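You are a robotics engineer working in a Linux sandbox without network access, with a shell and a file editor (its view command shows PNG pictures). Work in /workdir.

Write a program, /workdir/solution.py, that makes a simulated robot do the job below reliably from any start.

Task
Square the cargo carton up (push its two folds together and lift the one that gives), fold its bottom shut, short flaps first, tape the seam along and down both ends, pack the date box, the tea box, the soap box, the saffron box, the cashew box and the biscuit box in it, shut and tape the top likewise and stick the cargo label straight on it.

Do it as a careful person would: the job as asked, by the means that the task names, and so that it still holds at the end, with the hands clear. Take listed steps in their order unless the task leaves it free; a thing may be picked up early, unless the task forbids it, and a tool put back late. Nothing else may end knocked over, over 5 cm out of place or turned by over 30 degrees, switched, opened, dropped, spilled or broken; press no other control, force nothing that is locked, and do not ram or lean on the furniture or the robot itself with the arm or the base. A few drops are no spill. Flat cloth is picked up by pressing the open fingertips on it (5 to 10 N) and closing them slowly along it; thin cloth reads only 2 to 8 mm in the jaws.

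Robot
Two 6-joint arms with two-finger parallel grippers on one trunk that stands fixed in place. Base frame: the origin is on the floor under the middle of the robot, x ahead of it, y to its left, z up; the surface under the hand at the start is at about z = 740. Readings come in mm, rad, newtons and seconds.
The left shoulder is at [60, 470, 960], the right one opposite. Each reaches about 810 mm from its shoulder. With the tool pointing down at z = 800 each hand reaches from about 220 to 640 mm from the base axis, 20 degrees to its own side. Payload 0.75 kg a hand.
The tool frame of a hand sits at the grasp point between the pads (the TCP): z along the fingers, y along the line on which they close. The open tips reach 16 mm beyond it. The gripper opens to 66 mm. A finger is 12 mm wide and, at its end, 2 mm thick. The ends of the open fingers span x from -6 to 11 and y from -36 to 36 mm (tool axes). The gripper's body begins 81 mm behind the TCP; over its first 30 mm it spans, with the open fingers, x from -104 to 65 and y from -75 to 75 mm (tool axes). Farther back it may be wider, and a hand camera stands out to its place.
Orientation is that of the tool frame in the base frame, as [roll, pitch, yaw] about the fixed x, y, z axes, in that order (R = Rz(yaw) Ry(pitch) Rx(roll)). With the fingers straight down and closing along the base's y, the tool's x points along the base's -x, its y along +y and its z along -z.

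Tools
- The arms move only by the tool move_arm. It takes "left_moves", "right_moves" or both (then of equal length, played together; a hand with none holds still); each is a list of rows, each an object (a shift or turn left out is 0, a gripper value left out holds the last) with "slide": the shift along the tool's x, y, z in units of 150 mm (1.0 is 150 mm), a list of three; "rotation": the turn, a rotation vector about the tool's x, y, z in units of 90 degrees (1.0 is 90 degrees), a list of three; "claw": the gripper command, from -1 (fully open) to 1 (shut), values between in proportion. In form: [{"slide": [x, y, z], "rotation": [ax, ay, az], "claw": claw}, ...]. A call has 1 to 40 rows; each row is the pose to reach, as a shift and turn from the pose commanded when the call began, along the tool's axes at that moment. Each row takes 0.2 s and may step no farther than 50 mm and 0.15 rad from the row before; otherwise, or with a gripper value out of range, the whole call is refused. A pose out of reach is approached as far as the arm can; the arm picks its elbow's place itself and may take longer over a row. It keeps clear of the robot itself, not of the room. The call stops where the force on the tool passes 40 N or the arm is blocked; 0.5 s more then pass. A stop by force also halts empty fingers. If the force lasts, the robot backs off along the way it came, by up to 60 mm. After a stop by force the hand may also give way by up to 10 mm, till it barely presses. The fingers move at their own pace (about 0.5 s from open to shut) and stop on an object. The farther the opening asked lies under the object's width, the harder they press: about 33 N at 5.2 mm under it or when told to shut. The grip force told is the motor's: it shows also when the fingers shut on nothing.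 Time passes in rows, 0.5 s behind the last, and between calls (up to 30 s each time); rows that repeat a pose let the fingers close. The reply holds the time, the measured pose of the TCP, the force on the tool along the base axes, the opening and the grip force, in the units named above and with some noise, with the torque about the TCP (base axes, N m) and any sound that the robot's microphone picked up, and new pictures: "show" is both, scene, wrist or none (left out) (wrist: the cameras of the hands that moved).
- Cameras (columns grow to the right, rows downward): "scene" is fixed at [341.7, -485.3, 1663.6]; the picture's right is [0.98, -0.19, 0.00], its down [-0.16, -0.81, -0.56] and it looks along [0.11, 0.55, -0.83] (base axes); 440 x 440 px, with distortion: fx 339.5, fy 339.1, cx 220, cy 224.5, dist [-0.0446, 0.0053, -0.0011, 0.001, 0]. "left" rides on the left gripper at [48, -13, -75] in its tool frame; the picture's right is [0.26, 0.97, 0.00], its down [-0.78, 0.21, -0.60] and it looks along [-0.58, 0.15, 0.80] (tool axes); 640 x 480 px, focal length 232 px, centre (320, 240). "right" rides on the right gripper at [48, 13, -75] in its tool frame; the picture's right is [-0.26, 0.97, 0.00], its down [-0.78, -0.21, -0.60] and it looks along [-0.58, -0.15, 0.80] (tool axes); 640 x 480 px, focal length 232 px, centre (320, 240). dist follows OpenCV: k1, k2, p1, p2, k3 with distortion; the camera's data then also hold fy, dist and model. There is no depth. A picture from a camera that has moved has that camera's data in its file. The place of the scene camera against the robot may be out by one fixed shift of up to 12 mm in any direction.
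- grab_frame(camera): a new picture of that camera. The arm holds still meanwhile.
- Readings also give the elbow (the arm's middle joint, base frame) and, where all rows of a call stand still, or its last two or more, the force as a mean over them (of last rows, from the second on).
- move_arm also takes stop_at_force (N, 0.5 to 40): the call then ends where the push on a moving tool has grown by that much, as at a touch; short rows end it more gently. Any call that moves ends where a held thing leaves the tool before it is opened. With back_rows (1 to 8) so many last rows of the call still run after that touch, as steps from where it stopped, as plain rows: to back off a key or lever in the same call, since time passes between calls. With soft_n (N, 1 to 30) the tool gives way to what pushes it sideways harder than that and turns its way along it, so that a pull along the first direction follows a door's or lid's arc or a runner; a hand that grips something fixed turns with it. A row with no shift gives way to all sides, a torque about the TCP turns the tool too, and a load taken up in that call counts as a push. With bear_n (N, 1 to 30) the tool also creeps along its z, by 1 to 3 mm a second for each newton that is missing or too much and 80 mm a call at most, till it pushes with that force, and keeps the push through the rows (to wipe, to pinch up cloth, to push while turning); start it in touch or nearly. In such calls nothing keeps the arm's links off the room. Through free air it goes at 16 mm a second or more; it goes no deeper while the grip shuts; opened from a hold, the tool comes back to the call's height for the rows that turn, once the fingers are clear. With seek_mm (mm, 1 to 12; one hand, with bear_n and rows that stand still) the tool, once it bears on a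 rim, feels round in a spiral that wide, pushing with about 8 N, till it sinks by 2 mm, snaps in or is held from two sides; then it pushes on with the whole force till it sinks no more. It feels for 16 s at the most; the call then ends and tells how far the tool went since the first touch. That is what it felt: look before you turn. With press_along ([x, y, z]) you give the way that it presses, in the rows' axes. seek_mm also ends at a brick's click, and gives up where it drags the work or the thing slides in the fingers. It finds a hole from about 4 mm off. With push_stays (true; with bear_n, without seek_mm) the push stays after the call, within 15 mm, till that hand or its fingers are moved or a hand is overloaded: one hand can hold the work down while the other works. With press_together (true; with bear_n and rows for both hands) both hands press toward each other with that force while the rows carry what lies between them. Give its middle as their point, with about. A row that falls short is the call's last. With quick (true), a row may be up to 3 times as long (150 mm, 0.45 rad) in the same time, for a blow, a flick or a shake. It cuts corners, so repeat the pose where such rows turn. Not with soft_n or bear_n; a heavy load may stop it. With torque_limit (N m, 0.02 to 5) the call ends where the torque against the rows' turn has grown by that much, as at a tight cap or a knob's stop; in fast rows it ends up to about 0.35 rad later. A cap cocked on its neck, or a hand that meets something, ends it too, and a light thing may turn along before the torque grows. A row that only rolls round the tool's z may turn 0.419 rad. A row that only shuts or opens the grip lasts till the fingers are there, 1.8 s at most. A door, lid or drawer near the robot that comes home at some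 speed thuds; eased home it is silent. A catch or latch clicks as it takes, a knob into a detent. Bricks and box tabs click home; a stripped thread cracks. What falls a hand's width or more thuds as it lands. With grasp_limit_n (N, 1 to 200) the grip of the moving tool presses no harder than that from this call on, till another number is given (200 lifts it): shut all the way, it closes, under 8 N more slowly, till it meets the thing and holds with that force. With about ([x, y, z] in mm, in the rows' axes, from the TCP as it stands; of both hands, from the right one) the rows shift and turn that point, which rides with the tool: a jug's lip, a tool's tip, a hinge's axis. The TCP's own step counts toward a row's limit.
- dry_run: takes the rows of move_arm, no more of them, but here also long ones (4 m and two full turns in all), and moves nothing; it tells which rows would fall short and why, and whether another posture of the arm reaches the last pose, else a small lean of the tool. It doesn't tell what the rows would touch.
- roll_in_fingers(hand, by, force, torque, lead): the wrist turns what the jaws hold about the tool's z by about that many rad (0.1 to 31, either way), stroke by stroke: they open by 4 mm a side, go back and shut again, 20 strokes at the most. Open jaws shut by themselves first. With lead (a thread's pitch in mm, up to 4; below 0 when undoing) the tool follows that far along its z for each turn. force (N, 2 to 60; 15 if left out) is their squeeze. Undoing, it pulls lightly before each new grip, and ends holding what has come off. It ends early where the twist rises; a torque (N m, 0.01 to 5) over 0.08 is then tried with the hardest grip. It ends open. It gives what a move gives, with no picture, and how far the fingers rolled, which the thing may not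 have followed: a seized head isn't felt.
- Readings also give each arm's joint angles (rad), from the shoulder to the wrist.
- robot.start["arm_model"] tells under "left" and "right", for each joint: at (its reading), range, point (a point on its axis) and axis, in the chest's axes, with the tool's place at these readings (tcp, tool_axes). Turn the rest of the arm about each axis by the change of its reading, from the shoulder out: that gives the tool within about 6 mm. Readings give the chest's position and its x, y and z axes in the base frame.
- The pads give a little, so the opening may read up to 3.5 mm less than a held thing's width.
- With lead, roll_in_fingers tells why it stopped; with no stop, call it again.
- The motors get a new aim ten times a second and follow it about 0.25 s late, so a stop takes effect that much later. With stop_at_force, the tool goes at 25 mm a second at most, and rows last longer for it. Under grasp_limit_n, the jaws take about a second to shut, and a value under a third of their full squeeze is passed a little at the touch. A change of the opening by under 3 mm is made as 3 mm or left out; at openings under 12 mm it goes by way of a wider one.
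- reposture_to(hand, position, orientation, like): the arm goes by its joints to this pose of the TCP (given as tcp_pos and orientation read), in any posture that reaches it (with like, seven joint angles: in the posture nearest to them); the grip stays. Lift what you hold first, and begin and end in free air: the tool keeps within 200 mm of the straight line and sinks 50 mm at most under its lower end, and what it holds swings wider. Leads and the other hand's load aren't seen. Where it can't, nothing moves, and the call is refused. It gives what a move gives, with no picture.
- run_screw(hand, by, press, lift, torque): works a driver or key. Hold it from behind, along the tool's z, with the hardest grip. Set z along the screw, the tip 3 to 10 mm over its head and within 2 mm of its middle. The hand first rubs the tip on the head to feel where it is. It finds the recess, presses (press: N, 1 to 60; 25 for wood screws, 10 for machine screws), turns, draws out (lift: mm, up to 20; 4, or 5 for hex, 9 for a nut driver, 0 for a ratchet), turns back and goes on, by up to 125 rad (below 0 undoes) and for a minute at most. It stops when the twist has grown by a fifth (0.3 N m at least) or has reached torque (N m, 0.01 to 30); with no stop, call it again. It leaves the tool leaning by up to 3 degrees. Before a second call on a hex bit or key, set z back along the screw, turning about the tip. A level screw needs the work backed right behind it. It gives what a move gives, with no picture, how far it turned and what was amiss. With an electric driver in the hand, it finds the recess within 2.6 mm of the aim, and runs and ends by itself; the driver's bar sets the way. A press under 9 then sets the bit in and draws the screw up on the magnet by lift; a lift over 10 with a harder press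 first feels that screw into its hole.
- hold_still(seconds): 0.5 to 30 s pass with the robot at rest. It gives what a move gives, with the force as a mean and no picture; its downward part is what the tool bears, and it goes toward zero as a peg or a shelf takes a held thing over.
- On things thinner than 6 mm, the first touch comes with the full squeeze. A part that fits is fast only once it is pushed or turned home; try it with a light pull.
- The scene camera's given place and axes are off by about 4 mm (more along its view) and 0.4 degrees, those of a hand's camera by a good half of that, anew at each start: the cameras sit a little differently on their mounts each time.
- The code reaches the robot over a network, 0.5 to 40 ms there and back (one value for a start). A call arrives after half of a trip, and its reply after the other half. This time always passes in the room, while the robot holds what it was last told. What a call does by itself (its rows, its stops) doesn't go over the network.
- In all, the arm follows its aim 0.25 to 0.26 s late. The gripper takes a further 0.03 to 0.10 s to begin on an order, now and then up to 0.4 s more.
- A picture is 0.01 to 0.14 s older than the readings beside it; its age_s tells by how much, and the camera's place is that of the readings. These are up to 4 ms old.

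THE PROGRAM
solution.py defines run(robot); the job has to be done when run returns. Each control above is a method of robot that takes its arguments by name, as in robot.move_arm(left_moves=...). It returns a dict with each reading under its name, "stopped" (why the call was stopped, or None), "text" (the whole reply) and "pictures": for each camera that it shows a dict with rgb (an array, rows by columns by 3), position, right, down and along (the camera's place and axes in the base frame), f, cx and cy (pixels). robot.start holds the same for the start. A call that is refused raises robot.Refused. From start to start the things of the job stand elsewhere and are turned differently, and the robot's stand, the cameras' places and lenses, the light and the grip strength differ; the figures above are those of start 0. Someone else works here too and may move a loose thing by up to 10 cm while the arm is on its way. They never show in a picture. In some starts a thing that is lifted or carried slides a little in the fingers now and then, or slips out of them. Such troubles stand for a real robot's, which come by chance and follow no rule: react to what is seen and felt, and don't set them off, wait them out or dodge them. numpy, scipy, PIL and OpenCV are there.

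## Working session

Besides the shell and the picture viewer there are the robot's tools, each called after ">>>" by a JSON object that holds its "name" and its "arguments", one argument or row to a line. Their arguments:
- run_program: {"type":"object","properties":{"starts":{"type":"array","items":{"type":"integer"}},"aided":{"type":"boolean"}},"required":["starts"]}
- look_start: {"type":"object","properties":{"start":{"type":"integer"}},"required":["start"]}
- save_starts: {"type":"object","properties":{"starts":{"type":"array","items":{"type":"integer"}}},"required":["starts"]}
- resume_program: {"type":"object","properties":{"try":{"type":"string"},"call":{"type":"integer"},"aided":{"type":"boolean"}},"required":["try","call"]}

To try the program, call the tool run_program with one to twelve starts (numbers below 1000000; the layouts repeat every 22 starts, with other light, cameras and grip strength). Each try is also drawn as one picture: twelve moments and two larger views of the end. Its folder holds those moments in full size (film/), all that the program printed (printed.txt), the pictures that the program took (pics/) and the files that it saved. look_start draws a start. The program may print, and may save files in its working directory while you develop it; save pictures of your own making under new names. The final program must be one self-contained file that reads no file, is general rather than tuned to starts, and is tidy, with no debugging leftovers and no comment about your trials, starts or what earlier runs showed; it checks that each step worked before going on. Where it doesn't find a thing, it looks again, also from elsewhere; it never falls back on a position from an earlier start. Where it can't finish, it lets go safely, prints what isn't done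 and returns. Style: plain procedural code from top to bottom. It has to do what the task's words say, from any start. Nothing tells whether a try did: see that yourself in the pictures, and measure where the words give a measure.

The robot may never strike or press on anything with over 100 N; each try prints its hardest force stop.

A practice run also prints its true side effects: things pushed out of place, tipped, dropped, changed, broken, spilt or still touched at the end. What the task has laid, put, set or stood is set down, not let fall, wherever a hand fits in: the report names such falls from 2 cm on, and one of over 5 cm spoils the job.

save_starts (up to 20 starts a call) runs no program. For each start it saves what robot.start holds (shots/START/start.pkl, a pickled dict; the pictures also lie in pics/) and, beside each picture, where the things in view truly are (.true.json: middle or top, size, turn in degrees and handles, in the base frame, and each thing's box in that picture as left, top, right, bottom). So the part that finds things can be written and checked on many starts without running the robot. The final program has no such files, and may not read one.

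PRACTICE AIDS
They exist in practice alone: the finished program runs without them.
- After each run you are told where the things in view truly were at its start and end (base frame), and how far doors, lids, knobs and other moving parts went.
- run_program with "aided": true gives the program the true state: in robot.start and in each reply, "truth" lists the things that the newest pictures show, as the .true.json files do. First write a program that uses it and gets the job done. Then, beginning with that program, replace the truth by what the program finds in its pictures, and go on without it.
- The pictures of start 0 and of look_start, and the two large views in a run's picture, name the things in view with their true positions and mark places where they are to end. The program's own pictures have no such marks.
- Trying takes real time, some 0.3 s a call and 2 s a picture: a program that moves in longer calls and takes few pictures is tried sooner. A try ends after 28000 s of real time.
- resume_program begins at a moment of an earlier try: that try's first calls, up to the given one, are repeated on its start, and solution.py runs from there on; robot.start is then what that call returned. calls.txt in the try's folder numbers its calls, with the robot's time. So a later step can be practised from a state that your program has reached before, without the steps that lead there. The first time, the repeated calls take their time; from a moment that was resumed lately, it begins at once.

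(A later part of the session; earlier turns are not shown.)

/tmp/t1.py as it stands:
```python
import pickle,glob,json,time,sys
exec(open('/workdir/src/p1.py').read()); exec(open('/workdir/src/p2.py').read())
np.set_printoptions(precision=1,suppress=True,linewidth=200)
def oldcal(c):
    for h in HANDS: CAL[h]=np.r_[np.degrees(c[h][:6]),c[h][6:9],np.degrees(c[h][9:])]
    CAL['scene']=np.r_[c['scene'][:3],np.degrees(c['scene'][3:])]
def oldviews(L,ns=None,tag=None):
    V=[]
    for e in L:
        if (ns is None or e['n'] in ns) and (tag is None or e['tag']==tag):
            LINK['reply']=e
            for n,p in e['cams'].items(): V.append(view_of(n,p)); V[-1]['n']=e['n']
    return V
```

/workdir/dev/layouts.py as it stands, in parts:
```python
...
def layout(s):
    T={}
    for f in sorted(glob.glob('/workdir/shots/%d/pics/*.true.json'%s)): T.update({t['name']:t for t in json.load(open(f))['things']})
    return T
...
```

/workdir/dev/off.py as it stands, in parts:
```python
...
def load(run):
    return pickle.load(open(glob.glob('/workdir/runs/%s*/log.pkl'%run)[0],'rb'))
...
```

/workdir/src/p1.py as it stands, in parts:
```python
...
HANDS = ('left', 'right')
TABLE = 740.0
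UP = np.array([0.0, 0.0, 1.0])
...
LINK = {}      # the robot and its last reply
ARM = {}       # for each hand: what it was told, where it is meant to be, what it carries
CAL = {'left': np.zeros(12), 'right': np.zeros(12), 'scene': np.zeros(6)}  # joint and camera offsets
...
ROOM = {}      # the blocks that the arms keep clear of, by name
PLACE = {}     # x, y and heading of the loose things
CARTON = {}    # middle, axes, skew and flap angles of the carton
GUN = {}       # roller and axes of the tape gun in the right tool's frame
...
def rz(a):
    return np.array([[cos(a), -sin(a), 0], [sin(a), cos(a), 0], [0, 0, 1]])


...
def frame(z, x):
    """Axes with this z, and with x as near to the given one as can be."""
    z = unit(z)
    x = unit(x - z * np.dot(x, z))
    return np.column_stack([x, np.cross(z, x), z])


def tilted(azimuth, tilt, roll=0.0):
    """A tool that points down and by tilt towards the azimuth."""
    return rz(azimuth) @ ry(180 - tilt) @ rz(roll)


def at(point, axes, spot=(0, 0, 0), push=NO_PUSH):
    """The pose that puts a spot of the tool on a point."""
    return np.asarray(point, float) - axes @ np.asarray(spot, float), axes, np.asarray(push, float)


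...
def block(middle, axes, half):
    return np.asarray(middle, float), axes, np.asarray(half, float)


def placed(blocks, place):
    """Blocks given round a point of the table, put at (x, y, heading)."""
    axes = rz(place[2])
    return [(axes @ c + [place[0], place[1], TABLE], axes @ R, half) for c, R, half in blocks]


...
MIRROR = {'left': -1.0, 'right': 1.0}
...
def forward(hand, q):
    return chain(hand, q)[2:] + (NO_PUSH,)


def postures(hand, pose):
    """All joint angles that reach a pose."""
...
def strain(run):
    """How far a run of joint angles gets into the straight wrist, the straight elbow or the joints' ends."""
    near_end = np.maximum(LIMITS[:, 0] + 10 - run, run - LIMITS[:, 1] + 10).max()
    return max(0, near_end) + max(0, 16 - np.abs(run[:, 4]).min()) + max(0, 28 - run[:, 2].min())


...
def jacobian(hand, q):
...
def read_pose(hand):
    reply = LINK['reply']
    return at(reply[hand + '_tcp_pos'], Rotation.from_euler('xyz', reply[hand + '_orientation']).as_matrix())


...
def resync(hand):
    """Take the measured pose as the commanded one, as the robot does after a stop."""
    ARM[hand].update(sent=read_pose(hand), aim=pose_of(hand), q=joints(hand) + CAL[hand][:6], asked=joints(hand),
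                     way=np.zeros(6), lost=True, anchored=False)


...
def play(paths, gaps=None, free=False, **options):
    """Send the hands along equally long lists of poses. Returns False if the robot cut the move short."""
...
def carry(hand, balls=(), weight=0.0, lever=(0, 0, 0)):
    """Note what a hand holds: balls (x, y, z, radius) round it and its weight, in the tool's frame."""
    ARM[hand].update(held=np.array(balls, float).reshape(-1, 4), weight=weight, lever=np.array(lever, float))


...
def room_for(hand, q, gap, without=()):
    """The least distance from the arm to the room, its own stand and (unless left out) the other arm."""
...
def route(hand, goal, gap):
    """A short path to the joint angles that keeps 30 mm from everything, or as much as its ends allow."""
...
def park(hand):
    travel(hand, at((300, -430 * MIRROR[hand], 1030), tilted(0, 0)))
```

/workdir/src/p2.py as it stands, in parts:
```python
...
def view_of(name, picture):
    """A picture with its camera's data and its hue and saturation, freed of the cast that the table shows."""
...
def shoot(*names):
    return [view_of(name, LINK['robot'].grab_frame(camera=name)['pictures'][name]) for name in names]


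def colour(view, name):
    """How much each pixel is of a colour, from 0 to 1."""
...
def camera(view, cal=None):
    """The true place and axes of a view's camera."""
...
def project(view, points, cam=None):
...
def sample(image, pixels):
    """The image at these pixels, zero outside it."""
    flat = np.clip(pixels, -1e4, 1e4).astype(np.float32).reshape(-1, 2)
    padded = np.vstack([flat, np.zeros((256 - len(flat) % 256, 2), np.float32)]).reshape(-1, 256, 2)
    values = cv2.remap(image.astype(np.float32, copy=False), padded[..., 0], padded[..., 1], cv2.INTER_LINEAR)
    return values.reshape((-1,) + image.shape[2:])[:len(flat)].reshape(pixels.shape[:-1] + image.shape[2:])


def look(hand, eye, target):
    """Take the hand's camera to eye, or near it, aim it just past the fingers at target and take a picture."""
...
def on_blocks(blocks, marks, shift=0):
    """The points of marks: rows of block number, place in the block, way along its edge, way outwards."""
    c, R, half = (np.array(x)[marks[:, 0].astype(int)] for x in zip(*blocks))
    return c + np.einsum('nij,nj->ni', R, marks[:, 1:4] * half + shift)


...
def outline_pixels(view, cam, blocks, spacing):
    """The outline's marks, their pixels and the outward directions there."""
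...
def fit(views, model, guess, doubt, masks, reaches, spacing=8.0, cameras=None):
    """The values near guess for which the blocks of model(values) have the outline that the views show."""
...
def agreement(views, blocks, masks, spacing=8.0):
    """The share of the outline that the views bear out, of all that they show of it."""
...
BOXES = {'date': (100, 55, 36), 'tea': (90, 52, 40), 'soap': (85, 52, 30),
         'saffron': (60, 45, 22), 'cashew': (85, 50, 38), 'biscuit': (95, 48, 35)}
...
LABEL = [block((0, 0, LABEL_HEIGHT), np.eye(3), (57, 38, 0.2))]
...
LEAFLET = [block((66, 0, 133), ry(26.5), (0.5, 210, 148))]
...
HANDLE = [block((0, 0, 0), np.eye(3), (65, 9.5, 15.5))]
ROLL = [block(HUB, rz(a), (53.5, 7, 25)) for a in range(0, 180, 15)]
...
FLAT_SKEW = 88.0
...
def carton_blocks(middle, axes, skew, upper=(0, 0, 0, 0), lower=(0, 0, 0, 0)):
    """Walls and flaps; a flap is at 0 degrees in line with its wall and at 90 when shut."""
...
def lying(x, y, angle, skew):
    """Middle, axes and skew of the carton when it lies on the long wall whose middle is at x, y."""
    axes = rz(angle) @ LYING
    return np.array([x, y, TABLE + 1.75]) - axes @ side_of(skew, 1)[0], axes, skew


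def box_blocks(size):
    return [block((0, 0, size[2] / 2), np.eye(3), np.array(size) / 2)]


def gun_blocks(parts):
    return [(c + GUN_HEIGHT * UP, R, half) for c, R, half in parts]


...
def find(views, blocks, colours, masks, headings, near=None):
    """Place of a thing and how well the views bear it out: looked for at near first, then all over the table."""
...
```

View /workdir/v.png

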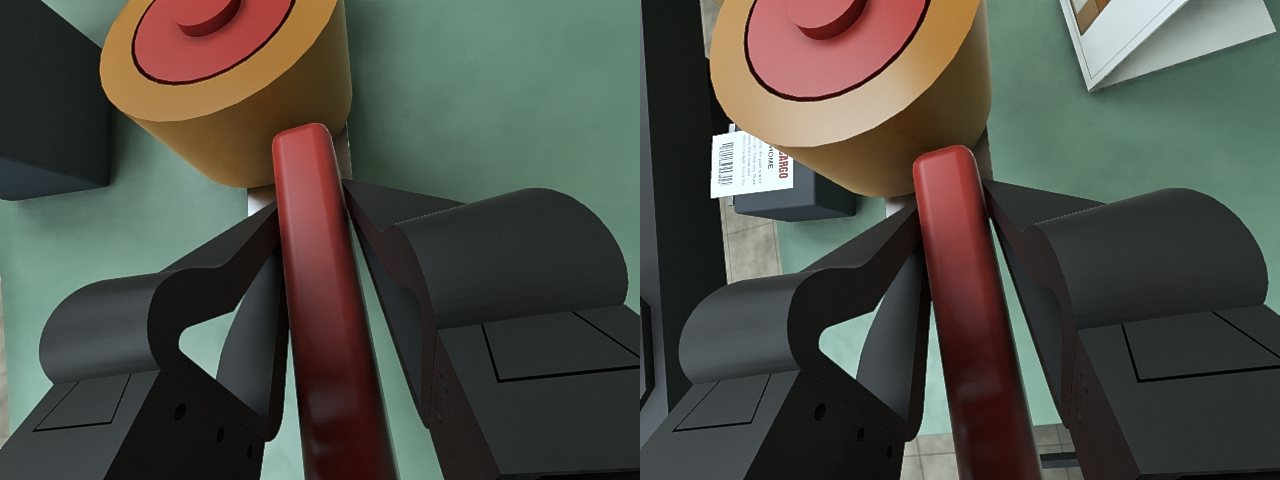

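```bash
cd /workdir; cat > /tmp/a.py <<'E'
exec(open('/tmp/t1.py').read()); sys.path.insert(0,'/workdir/dev'); from layouts import layout
out={}
for s in range(20):
    st=pickle.load(open('/workdir/shots/%d/start.pkl'%s,'rb')); LINK['reply']=st; T=layout(s)
    V=[view_of('scene',st['pictures']['scene'])]
    g=find(V,gun_blocks(HANDLE+ROLL),('red','tape'),gun_on_table,range(40,130,10),np.array([600,-480,0]))
    l=find(V,LEAFLET,('white',),white_on_table,range(-40,41,5))
    b=find(V,LABEL,('white',),white_on_rest,range(-60,61,10),np.array([330,-300,0]))
    t=T['cargo label']
    print(s,'gun %.2f'%g[0],g[1],'leaf %.2f'%l[0],l[1],'label %.2f'%b[0],b[1]-np.r_[t['centre'][:2],t['yaw']+90])
    P={n:np.r_[T[n+' box']['centre'][:2],T[n+' box']['yaw']] for n in BOXES}
    P.update(gun=g[1],leaflet=l[1],label=np.r_[t['centre'][:2],t['yaw']+90],flat=np.r_[T['cargo carton']['centre'][:2],T['cargo carton']['yaw']+90]); out[s]=P
pickle.dump(out,open('/workdir/dev/layouts.pkl','wb'))
E
time python3 /tmp/a.py
```

```text
0 gun 0.97 [ 741.  -473.    92.4] leaf 0.60 [739.2  11.1   6.4] label 0.78 [-3.7  2.4 -0. ]
1 gun 0.92 [ 611.3 -453.1   64.7] leaf 0.57 [681.1  36.6  13.6] label 0.77 [ 1.7 -6.3  0.3]
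2 gun 0.77 [ 613.  -475.3   65.2] leaf 0.73 [662.9 151.7  -5.9] label 0.81 [-1.5 -4.9 -0.7]
3 gun 0.61 [ 579.9 -442.7  107. ] leaf 0.62 [634.   50.8   0.2] label 0.77 [-6.4  4.1  0.1]
4 gun 0.83 [ 591.3 -487.8   80.6] leaf 0.78 [712.1  35.1  -3.1] label 0.70 [ 10.6 -25.1   0.3]
5 gun 0.60 [ 636.2 -435.4   48.5] leaf 0.60 [660.1  47.7  -0.9] label 0.81 [-4.5 -4.5 -0.6]
6 gun 0.54 [ 473.  -449.6   49.1] leaf 0.60 [650.7  52.9   0.3] label 0.76 [ 13.6 -14.8  -0.1]
7 gun 0.15 [ 596.8 -508.1  103.5] leaf 0.69 [650.6  46.3  -0.1] label 0.75 [-0.4 -7.9  0.1]
8 gun 0.86 [ 627.2 -454.2   80.7] leaf 0.62 [756.7  52.   -1. ] label 0.51 [-46.8   1.5   4.1]
9 gun 0.95 [ 638.  -454.9   79.9] leaf 0.63 [751.3  56.8  -0. ] label 0.81 [9.5 7.6 0. ]
10 gun 0.88 [ 639.  -462.8  100.1] leaf 0.67 [688.2  50.5   1.8] label 0.77 [ 0.6 10.4 -0.1]
11 gun 0.82 [ 602.9 -479.2   69. ] leaf 0.61 [667.4  19.1  -4.4] label 0.46 [354.1 345.5 -65. ]
12 gun 0.97 [ 601.5 -498.7  103.2] leaf 0.60 [632.7 -26.6   0. ] label 0.80 [ 6.7 -5.7 -0.1]
13 gun 0.59 [ 600.3 -455.3   70. ] leaf 0.64 [738.3  53.2  -0.4] label 0.55 [403.  347.   42.4]
14 gun 0.82 [ 508.9 -414.4   62.3] leaf 0.78 [708.   54.   -6.7] label 0.53 [418.7 400.9  16.8]
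15 gun 0.89 [ 523.2 -453.9   80.1] leaf 0.68 [650.6  54.8  -0.4] label 0.75 [-2.7  6.5 -0. ]
16 gun 0.97 [ 522.6 -466.1   70.3] leaf 0.60 [695.   44.5   2.7] label 0.80 [ 0.4  6.4 -0.5]
17 gun 0.97 [ 636.2 -459.4   80.1] leaf 0.62 [749.2  51.3   0.2] label 0.81 [ 7.1  3.1 -0.2]
18 gun 0.30 [ 644.4 -396.6  118.6] leaf 0.67 [704.1 -76.   -2.1] label 0.69 [  1.7 -18.1   0.1]
19 gun 0.91 [ 650.7 -539.7   80.5] leaf 0.70 [693.9 -47.5  11.4] label 0.77 [10.   0.3  0.5]
real	0m22.176s
user	0m21.950s
sys	0m0.232s
```

```bash
cd /workdir; ls runs/080_start18/pics | head -8; head -3 runs/080_start18/calls.txt | cut -c1-200; sed -n 158,164p runs/080_start18/calls.txt | cut -c1-200; ls runs/072_start3/pics | head -12; df -h /workdir | tail -1; du -sh runs; sed -n 100,196p dev/mot.py | grep -n "STD" -B3 -A6 | head -40; nproc; free -g | head -2
```

```text
210_right.json
210_right.png
211_scene.json
211_scene.png
213_left.json
213_left.png
213_scene.json
213_scene.png
1 2.1 s move_arm
2 3.5 s move_arm
3 5.8 s move_arm
158 360.6 s move_arm
159 360.7 s grab_frame
160 368.3 s move_arm
161 369.0 s move_arm
162 372.6 s move_arm
163 374.1 s move_arm
164 375.4 s move_arm
000_left.json
000_left.png
000_right.json
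000_right.png
000_scene.json
000_scene.png
004_scene.json
004_scene.png
005_left.json
005_left.png
006_left.json
006_left.png
/dev/vda        252G  3.7G   78G   5% /
2.3G	runs
77-    pc, Rc = fk(h, command(h, q, (p, R)))
78-    r = S['last'] = S['robot'].reposture_to(hand=h, position=list(pc), orientation=list(Rot.from_matrix(Rc).as_euler('xyz')), like=list(np.insert(q - CAL[h][:6], 2, 0)))
79-    S['cmd'][h] = (pc, Rc); S['aim'][h] = (np.array(p, float), R, np.zeros(3)); S['q'][h] = q; S['v'][h] = np.zeros(6); note(r, tag)
80:    extra = [l for l in r['text'].split('\n') if l and not any(s in l for s in STD)]
81-    if extra or r['stopped']: print(S['n'], tag, '!!', r['stopped'], extra)
82-    return r
83-def look(h, eye, target, tag='look', floor=775):
84-    c = []
85-    for d in ((-0.2, 0, 1),):
86-      for roll in range(-180, 180, 15):
2
               total        used        free      shared  buff/cache   available
Mem:               3           0           3           0           0           3
```

```bash
cd /workdir; cat > /tmp/a.py <<'E'
exec(open('/tmp/t1.py').read())
st=pickle.load(open('/workdir/shots/0/start.pkl','rb')); LINK['reply']=st
v0=view_of('left',st['pictures']['left']); p0,R0=read_pose('left')[:2]; mount=R0.T@(v0['eye']-p0); Rc=R0.T@v0['axes']
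dark=cv2.dilate((colour(v0,'dark')>0.3).astype(np.uint8),np.ones((9,9))); dark[:150]=0
for h in HANDS: ARM[h]={}; carry(h); resync(h)
ROOM['t']=[block((600,0,770),np.eye(3),(420,900,70)),block((900,0,870),np.eye(3),(250,400,140))]
W=[]
for r in ('058','069','071','073'):
    L=pickle.load(open(glob.glob('/workdir/runs/%s*/log.pkl'%r)[0],'rb'))
    for e in L[::3]:
        for h in HANDS:
            q=np.degrees(e['q'][h])
            if forward(h,q)[0][2]<960: W.append(q)
W=np.array(W); print(len(W))
JW=np.array([jacobian('left',q)[:3]*1000*np.pi/180 for q in W]); JR=np.array([jacobian('left',q)[3:] for q in W])
sig=np.r_[2,1.5,1.5,4,4,4,1.5,1.5,1.5,.2,.2,.2,3,3,.3]
def info(q,place):
    p,R,_=forward('left',q); v=dict(v0,q=q,eye=p+R@mount,axes=R@Rc); B=carton_blocks(*lying(*place,88))
    cam=camera(v,{'left':np.zeros(12)}); m,px,n=outline_pixels(v,cam,B,14)
    ok=(sample(1-dark.astype(np.float32),px)>0.9)
    if ok.sum()<45: return None
    m,px,n=m[ok],px[ok],n[ok]; J=[]
    for i in range(15):
        d=np.zeros(15); d[i]=sig[i]*0.01
        J.append(((project(v,on_blocks(carton_blocks(*lying(*(place+d[12:]),88)) if i>11 else B,m),camera(v,{'left':d[:12]}))-px)*n).sum(1)*100)
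    J=np.array(J).T; H=J.T@J/1.0**2
    N=np.r_[np.full(6,.06)/sig[:6],np.full(6,.1),np.full(3,.05)]   # unmodelled error of one view
    return np.linalg.inv(np.linalg.inv(H+1e-6*np.eye(15))+np.diag(N**2))
rng=np.random.default_rng(0); C=[]; past=frame((-0.12,0,1),(1,0,0))
while len(C)<500:
    eye=np.array([rng.uniform(180,600),rng.uniform(-100,450),rng.uniform(920,1200)]); tg=np.array([420,rng.uniform(-30,60),745])
    pose=at(eye,frame(tg-eye,(1,0.01,0))@rz(rng.uniform(-180,180))@past.T,mount)
    for q in postures('left',pose):
        q=np.round(q)
        if strain(q[None])==0 and q[4]>20 and np.abs(q[3:]).max()<140 and q[2]>35 and room_for('left',q,66,('right',))>45:
            I=[info(q,np.array(pl)) for pl in ((410,130,0.),(410,60,0.))]
            if all(i is not None for i in I): C.append((q,sum(I)/2))
def err(H):
    S=np.linalg.inv(H)[:6,:6]*np.outer(sig[:6],sig[:6]); return np.sqrt(np.einsum('nij,jk,nik->',JW,S,JW)/len(W)),np.sqrt(np.einsum('nij,jk,nik->',JR,S,JR)/len(W))
def cost(H): a,b=err(H); return a+3*b
H0=np.eye(15); sel=[]
for k in range(8):
    i=min(range(len(C)),key=lambda i:cost(H0+sum(C[j][1] for j in sel+[i])) if i not in sel else 1e9); sel.append(i); print(k+1,np.round(err(H0+sum(C[j][1] for j in sel)),2).tolist())
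for k in list(range(8))*2:
    rest=sel[:k]+sel[k+1:]; sel[k]=min(range(len(C)),key=lambda i:cost(H0+sum(C[j][1] for j in rest+[i])) if i not in rest else 1e9)
print(np.round(err(H0+sum(C[j][1] for j in sel)),2).tolist(),'random',[np.round(err(H0+sum(C[j][1] for j in rng.choice(500,10))),2).tolist() for _ in range(3)])
Q=[C[j][0] for j in sel]
import itertools
qp=postures('left',at((300,430,1030),tilted(0,0)))[0]
best=min(itertools.permutations(range(8)),key=lambda o:sum(np.abs(a-b).max() for a,b in zip([qp]+[Q[i] for i in o],[Q[i] for i in o]+[qp])))
for i in best: print(tuple(int(x) for x in Q[i]),forward('left',Q[i])[0])
E
time python3 /tmp/a.py
```

```text
90
1 [5.25, 0.72]
2 [2.95, 0.39]
3 [2.18, 0.33]
4 [2.06, 0.32]
5 [1.96, 0.31]
6 [1.89, 0.3]
7 [1.84, 0.3]
8 [1.79, 0.29]
[1.79, 0.29] random [[2.1, 0.32], [1.93, 0.3], [2.05, 0.31]]
(81, 3, 128, -67, 40, -98) [236.8 109.1 921.4]
(72, -4, 130, -58, 29, -105) [259.3 122.2 942.9]
(28, -10, 143, 85, 27, -39) [327.2 225.6 934.1]
(-36, -31, 149, 56, 89, 14) [ 248.   402.  1006.8]
(31, -15, 147, 88, 26, 90) [301.4 222.9 942.1]
(-3, 34, 83, 58, 91, 129) [501.6 323.6 946.5]
(79, 29, 87, -48, 61, 64) [283.4   1.1 914.5]
(68, 10, 117, -54, 37, 63) [313.2 102.9 912.2]
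real	0m7.475s
user	0m7.415s
sys	0m0.215s
```

```bash
cd /workdir; cat > src/p3.py <<'E'
# ---------------------------------------------------------------- finding the things

THINGS = {name: (box_blocks(size), (name,), on_table, range(0, 180, 10)) for name, size in BOXES.items()}
THINGS['gun'] = (gun_blocks(HANDLE + ROLL), ('red', 'tape'), gun_on_table, range(0, 360, 10))
THINGS['label'] = (LABEL, ('white',), white_on_rest, range(-60, 61, 10))
THINGS['leaflet'] = (LEAFLET, ('white',), white_on_table, range(-40, 41, 5))
THINGS['carton'] = ([(c - TABLE * UP, R, half) for c, R, half in carton_blocks(*lying(0, 0, 0, FLAT_SKEW))],
                    ('brown',), card_on_table, range(-50, 51, 3))
STANCES = [(81, 3, 128, -67, 40, -98), (72, -4, 130, -58, 29, -105), (28, -10, 143, 85, 27, -39), (-36, -31, 149, 56, 89, 14),
           (31, -15, 147, 88, 26, 90), (-3, 34, 83, 58, 91, 129), (79, 29, 87, -48, 61, 64), (68, 10, 117, -54, 37, 63)]
HAND_DOUBT = [2, 1.5, 1.5, 4, 4, 4, 1.5, 1.5, 1.5, 0.2, 0.2, 0.2]
SCENE_DOUBT = [7, 7, 7, 0.3, 0.3, 0.3]


def calibrate():
    """Work out the offsets of joints and cameras from views of the flat carton."""
    def offsets(values):
        return {'left': values[3:15], 'right': values[15:27], 'scene': values[27:]}

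    blocks, colours, masks, headings = THINGS['carton']
    for hand in HANDS[::-1]:
        park(hand)
    for _ in range(3):
        views = shoot('scene')
        place = find(views, blocks, colours, masks, headings)[1]
        for hand in HANDS:
            for stance in STANCES:
                play({hand: route(hand, np.array(stance, float), 66)}, {hand: 66}, free=True)
                views += shoot(hand)
            park(hand)
        values = fit(views, lambda v: placed(blocks, v), np.r_[place, np.zeros(30)], [30, 30, 6] + 2 * HAND_DOUBT + SCENE_DOUBT,
                     masks, (60, 40, 25, 10, 4, 3), 12.0, lambda v: [camera(view, offsets(v)) for view in views])
        CAL.update(offsets(values))
        for hand in HANDS:
            resync(hand)
        scores = [agreement([view], placed(blocks, values), masks) for view in views]
        if sum(score < 0.7 for score in scores) <= 1:
            PLACE['carton'] = values[:3]
            return
    need(False, 'the views of the flat carton do not agree')


def survey():
    for hand in HANDS:
        ARM[hand] = {}
        carry(hand)
        resync(hand)
    ROOM['table'] = [block((700, 0, TABLE - 20), np.eye(3), (500, 900, 20))]
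    ROOM['unseen'] = [block((700, 0, TABLE), np.eye(3), (500, 900, 80)), block((900, 0, TABLE), np.eye(3), (240, 340, 270))]
    calibrate()
    views = shoot('scene')
    for hand in HANDS:
        for x, y in ((300, 400), (540, 400)):
            spot = np.array([x, -y * MIRROR[hand], TABLE])
            views += look(hand, spot + [0, 0, 320], spot + [40, 0, 0])
        park(hand)
    views += shoot('scene')


STEPS = [('find the things', survey)]


def run(robot):
    LINK.update(robot=robot, reply=robot.start)
    for number, (name, step) in enumerate(STEPS):
        step()
E
cat > dev/harness.py <<'E'


# ================================================================ DEV HARNESS
import pickle, sys, time, glob, traceback, copy
np.set_printoptions(precision=1, suppress=True, linewidth=220)
H = {'n': 0, 'stage': '', 'truth': {}, 'fresh': {}, 'gauge': np.zeros(3), 'clock': 0}
STD = ('mean force', 'stops so far', 'stopped in row', 'tcp_pos', 'orientation', 'wrist_force', 'moment', 'finger_gap', 'finger_force', 'joint angles', 'elbow', 'joints allow', 'chest', 'clock')
STATE = ('ARM', 'CAL', 'CAST', 'ROOM', 'PLACE', 'CARTON', 'GUN')
SKIP = ('play', 'glide', 'glide_both', 'grip', 'call', 'where', '<listcomp>', '<lambda>', 'run', '<module>', 'wait', 'shoot', 'say', 'wrapped')
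def where():
    st = [f for f in traceback.extract_stack()[:-1] if f.filename == traceback.extract_stack()[-1].filename and f.name not in SKIP]
    return '/'.join(f.name for f in st[-3:]) + (':%d' % st[-1].lineno if st else '')
def say(*a):
    with open('out.txt', 'a') as f: print('%d' % H['n'], *a, file=f)
def dump(e):
    with open('log.pkl', 'ab') as f: pickle.dump(e, f)
def record(name, r, k):
    for t in r.get('truth', []): H['truth'][t['name']] = t; H['fresh'][t['name']] = H['n']
    e = {x: v for x, v in r.items() if x != 'pictures'}
    e['cams'] = {c: dict(p, rgb=cv2.imencode('.png', p['rgb'], [cv2.IMWRITE_PNG_COMPRESSION, 1])[1]) for c, p in r.get('pictures', {}).items()}
    e.update(n=H['n'], call=name, tag=where(), stage=H['stage'], cal=dict(CAL), aim={h: ARM[h].get('aim') for h in ARM}, carton=copy.deepcopy(CARTON), gun=copy.deepcopy(GUN), place=copy.deepcopy(PLACE), moved=[h for h in HANDS if h + '_moves' in k])
    if 'clock' not in e:
        e.update({x: v for x, v in LINK['reply'].items() if x.startswith(('left_', 'right_', 'clock'))})
    H['clock'] = e['clock']; dump(e)
    extra = [l for l in r.get('text', '').split('\n') if l and not any(s in l for s in STD)] if name != 'grab_frame' and name != 'start' else []
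    if extra and not all('rip' in x for x in extra) or r.get('stopped'): say('!!', e['tag'], r.get('stopped'), ' | '.join(extra)[:230])
class Proxy:
    def __init__(s, robot): s.robot = robot; s.start = robot.start; s.Refused = robot.Refused
    def __getattr__(s, name):
        def call(**k):
            if name == 'move_arm' and 'show' not in k:
                w = where()
                for key, cams in SHOW.items():
                    if key in w or key == H['stage']: k['show'] = cams
            try: r = getattr(s.robot, name)(**k)
            except s.Refused as e:
                say('REFUSED', where(), e); raise
            H['n'] += 1; record(name, r, k); return r
        return call
_need = need
def need(condition, trouble):
    if not condition: say('NEED', where(), trouble)
    _need(condition, trouble)
def snapshot(name):
    dump({'snap': name, 'n': H['n'], 'state': copy.deepcopy({k: globals()[k] for k in STATE}), 'H': copy.deepcopy(H), 'reply': {k: v for k, v in LINK['reply'].items() if k != 'pictures'}})
def entries(path):
    with open(path, 'rb') as f:
        while True:
            try: yield pickle.load(f)
            except EOFError: return
def staged(name, step):
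    def wrapped():
        H['stage'] = name; say('==', name, '%.0f s' % H['clock']); snapshot(name); t = time.process_time()
        if name == STOP: raise KeyboardInterrupt
        try: step()
        except RuntimeError: raise
        except Exception: say(traceback.format_exc()[-700:]); raise
    return wrapped
_run = run
def run(robot):
    robot = Proxy(robot); LINK['reply'] = robot.start
    if RESUME:
        e = [e for e in entries(glob.glob('/workdir/runs/%s*/log.pkl' % RESUME[0])[0]) if e.get('snap') == RESUME[1]][-1]
        for k in STATE: globals()[k].update(e['state'][k])
        H.update(e['H']); robot.start = e['reply']; del STEPS[:[n for n, _ in STEPS].index(RESUME[1])]
    else: record('start', robot.start, {})
    STEPS[:] = [(n, staged(n, s)) for n, s in STEPS]
    try: _run(robot)
    except KeyboardInterrupt: pass
    say('== end %.0f s, cpu %.0f' % (H['clock'], time.process_time())); snapshot('end')
E
cat > dev/b.sh <<'E'
#!/bin/bash
# usage: b.sh 'SHOW={..};RESUME=(..);STOP=..' [extra files] : builds the dev solution
cd /workdir; o="$1"; shift
{ cat src/p1.py src/p2.py src/p3.py; [ -f src/p4.py ] && cat src/p4.py; cat dev/harness.py; echo "SHOW={};RESUME=None;STOP=None"; [ -f dev/probes.py ] && cat dev/probes.py; echo "$o"; for f in "$@"; do cat $f; done; } > solution.py
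python3 -m py_compile solution.py
E
chmod +x dev/b.sh; tail -c 100 src/p2.py | od -c | tail -3; dev/b.sh ''
```

```text
0000120   k  \n                   r   e   t   u   r   n       b   e   s
0000140   t  \n  \n  \n
0000144
```

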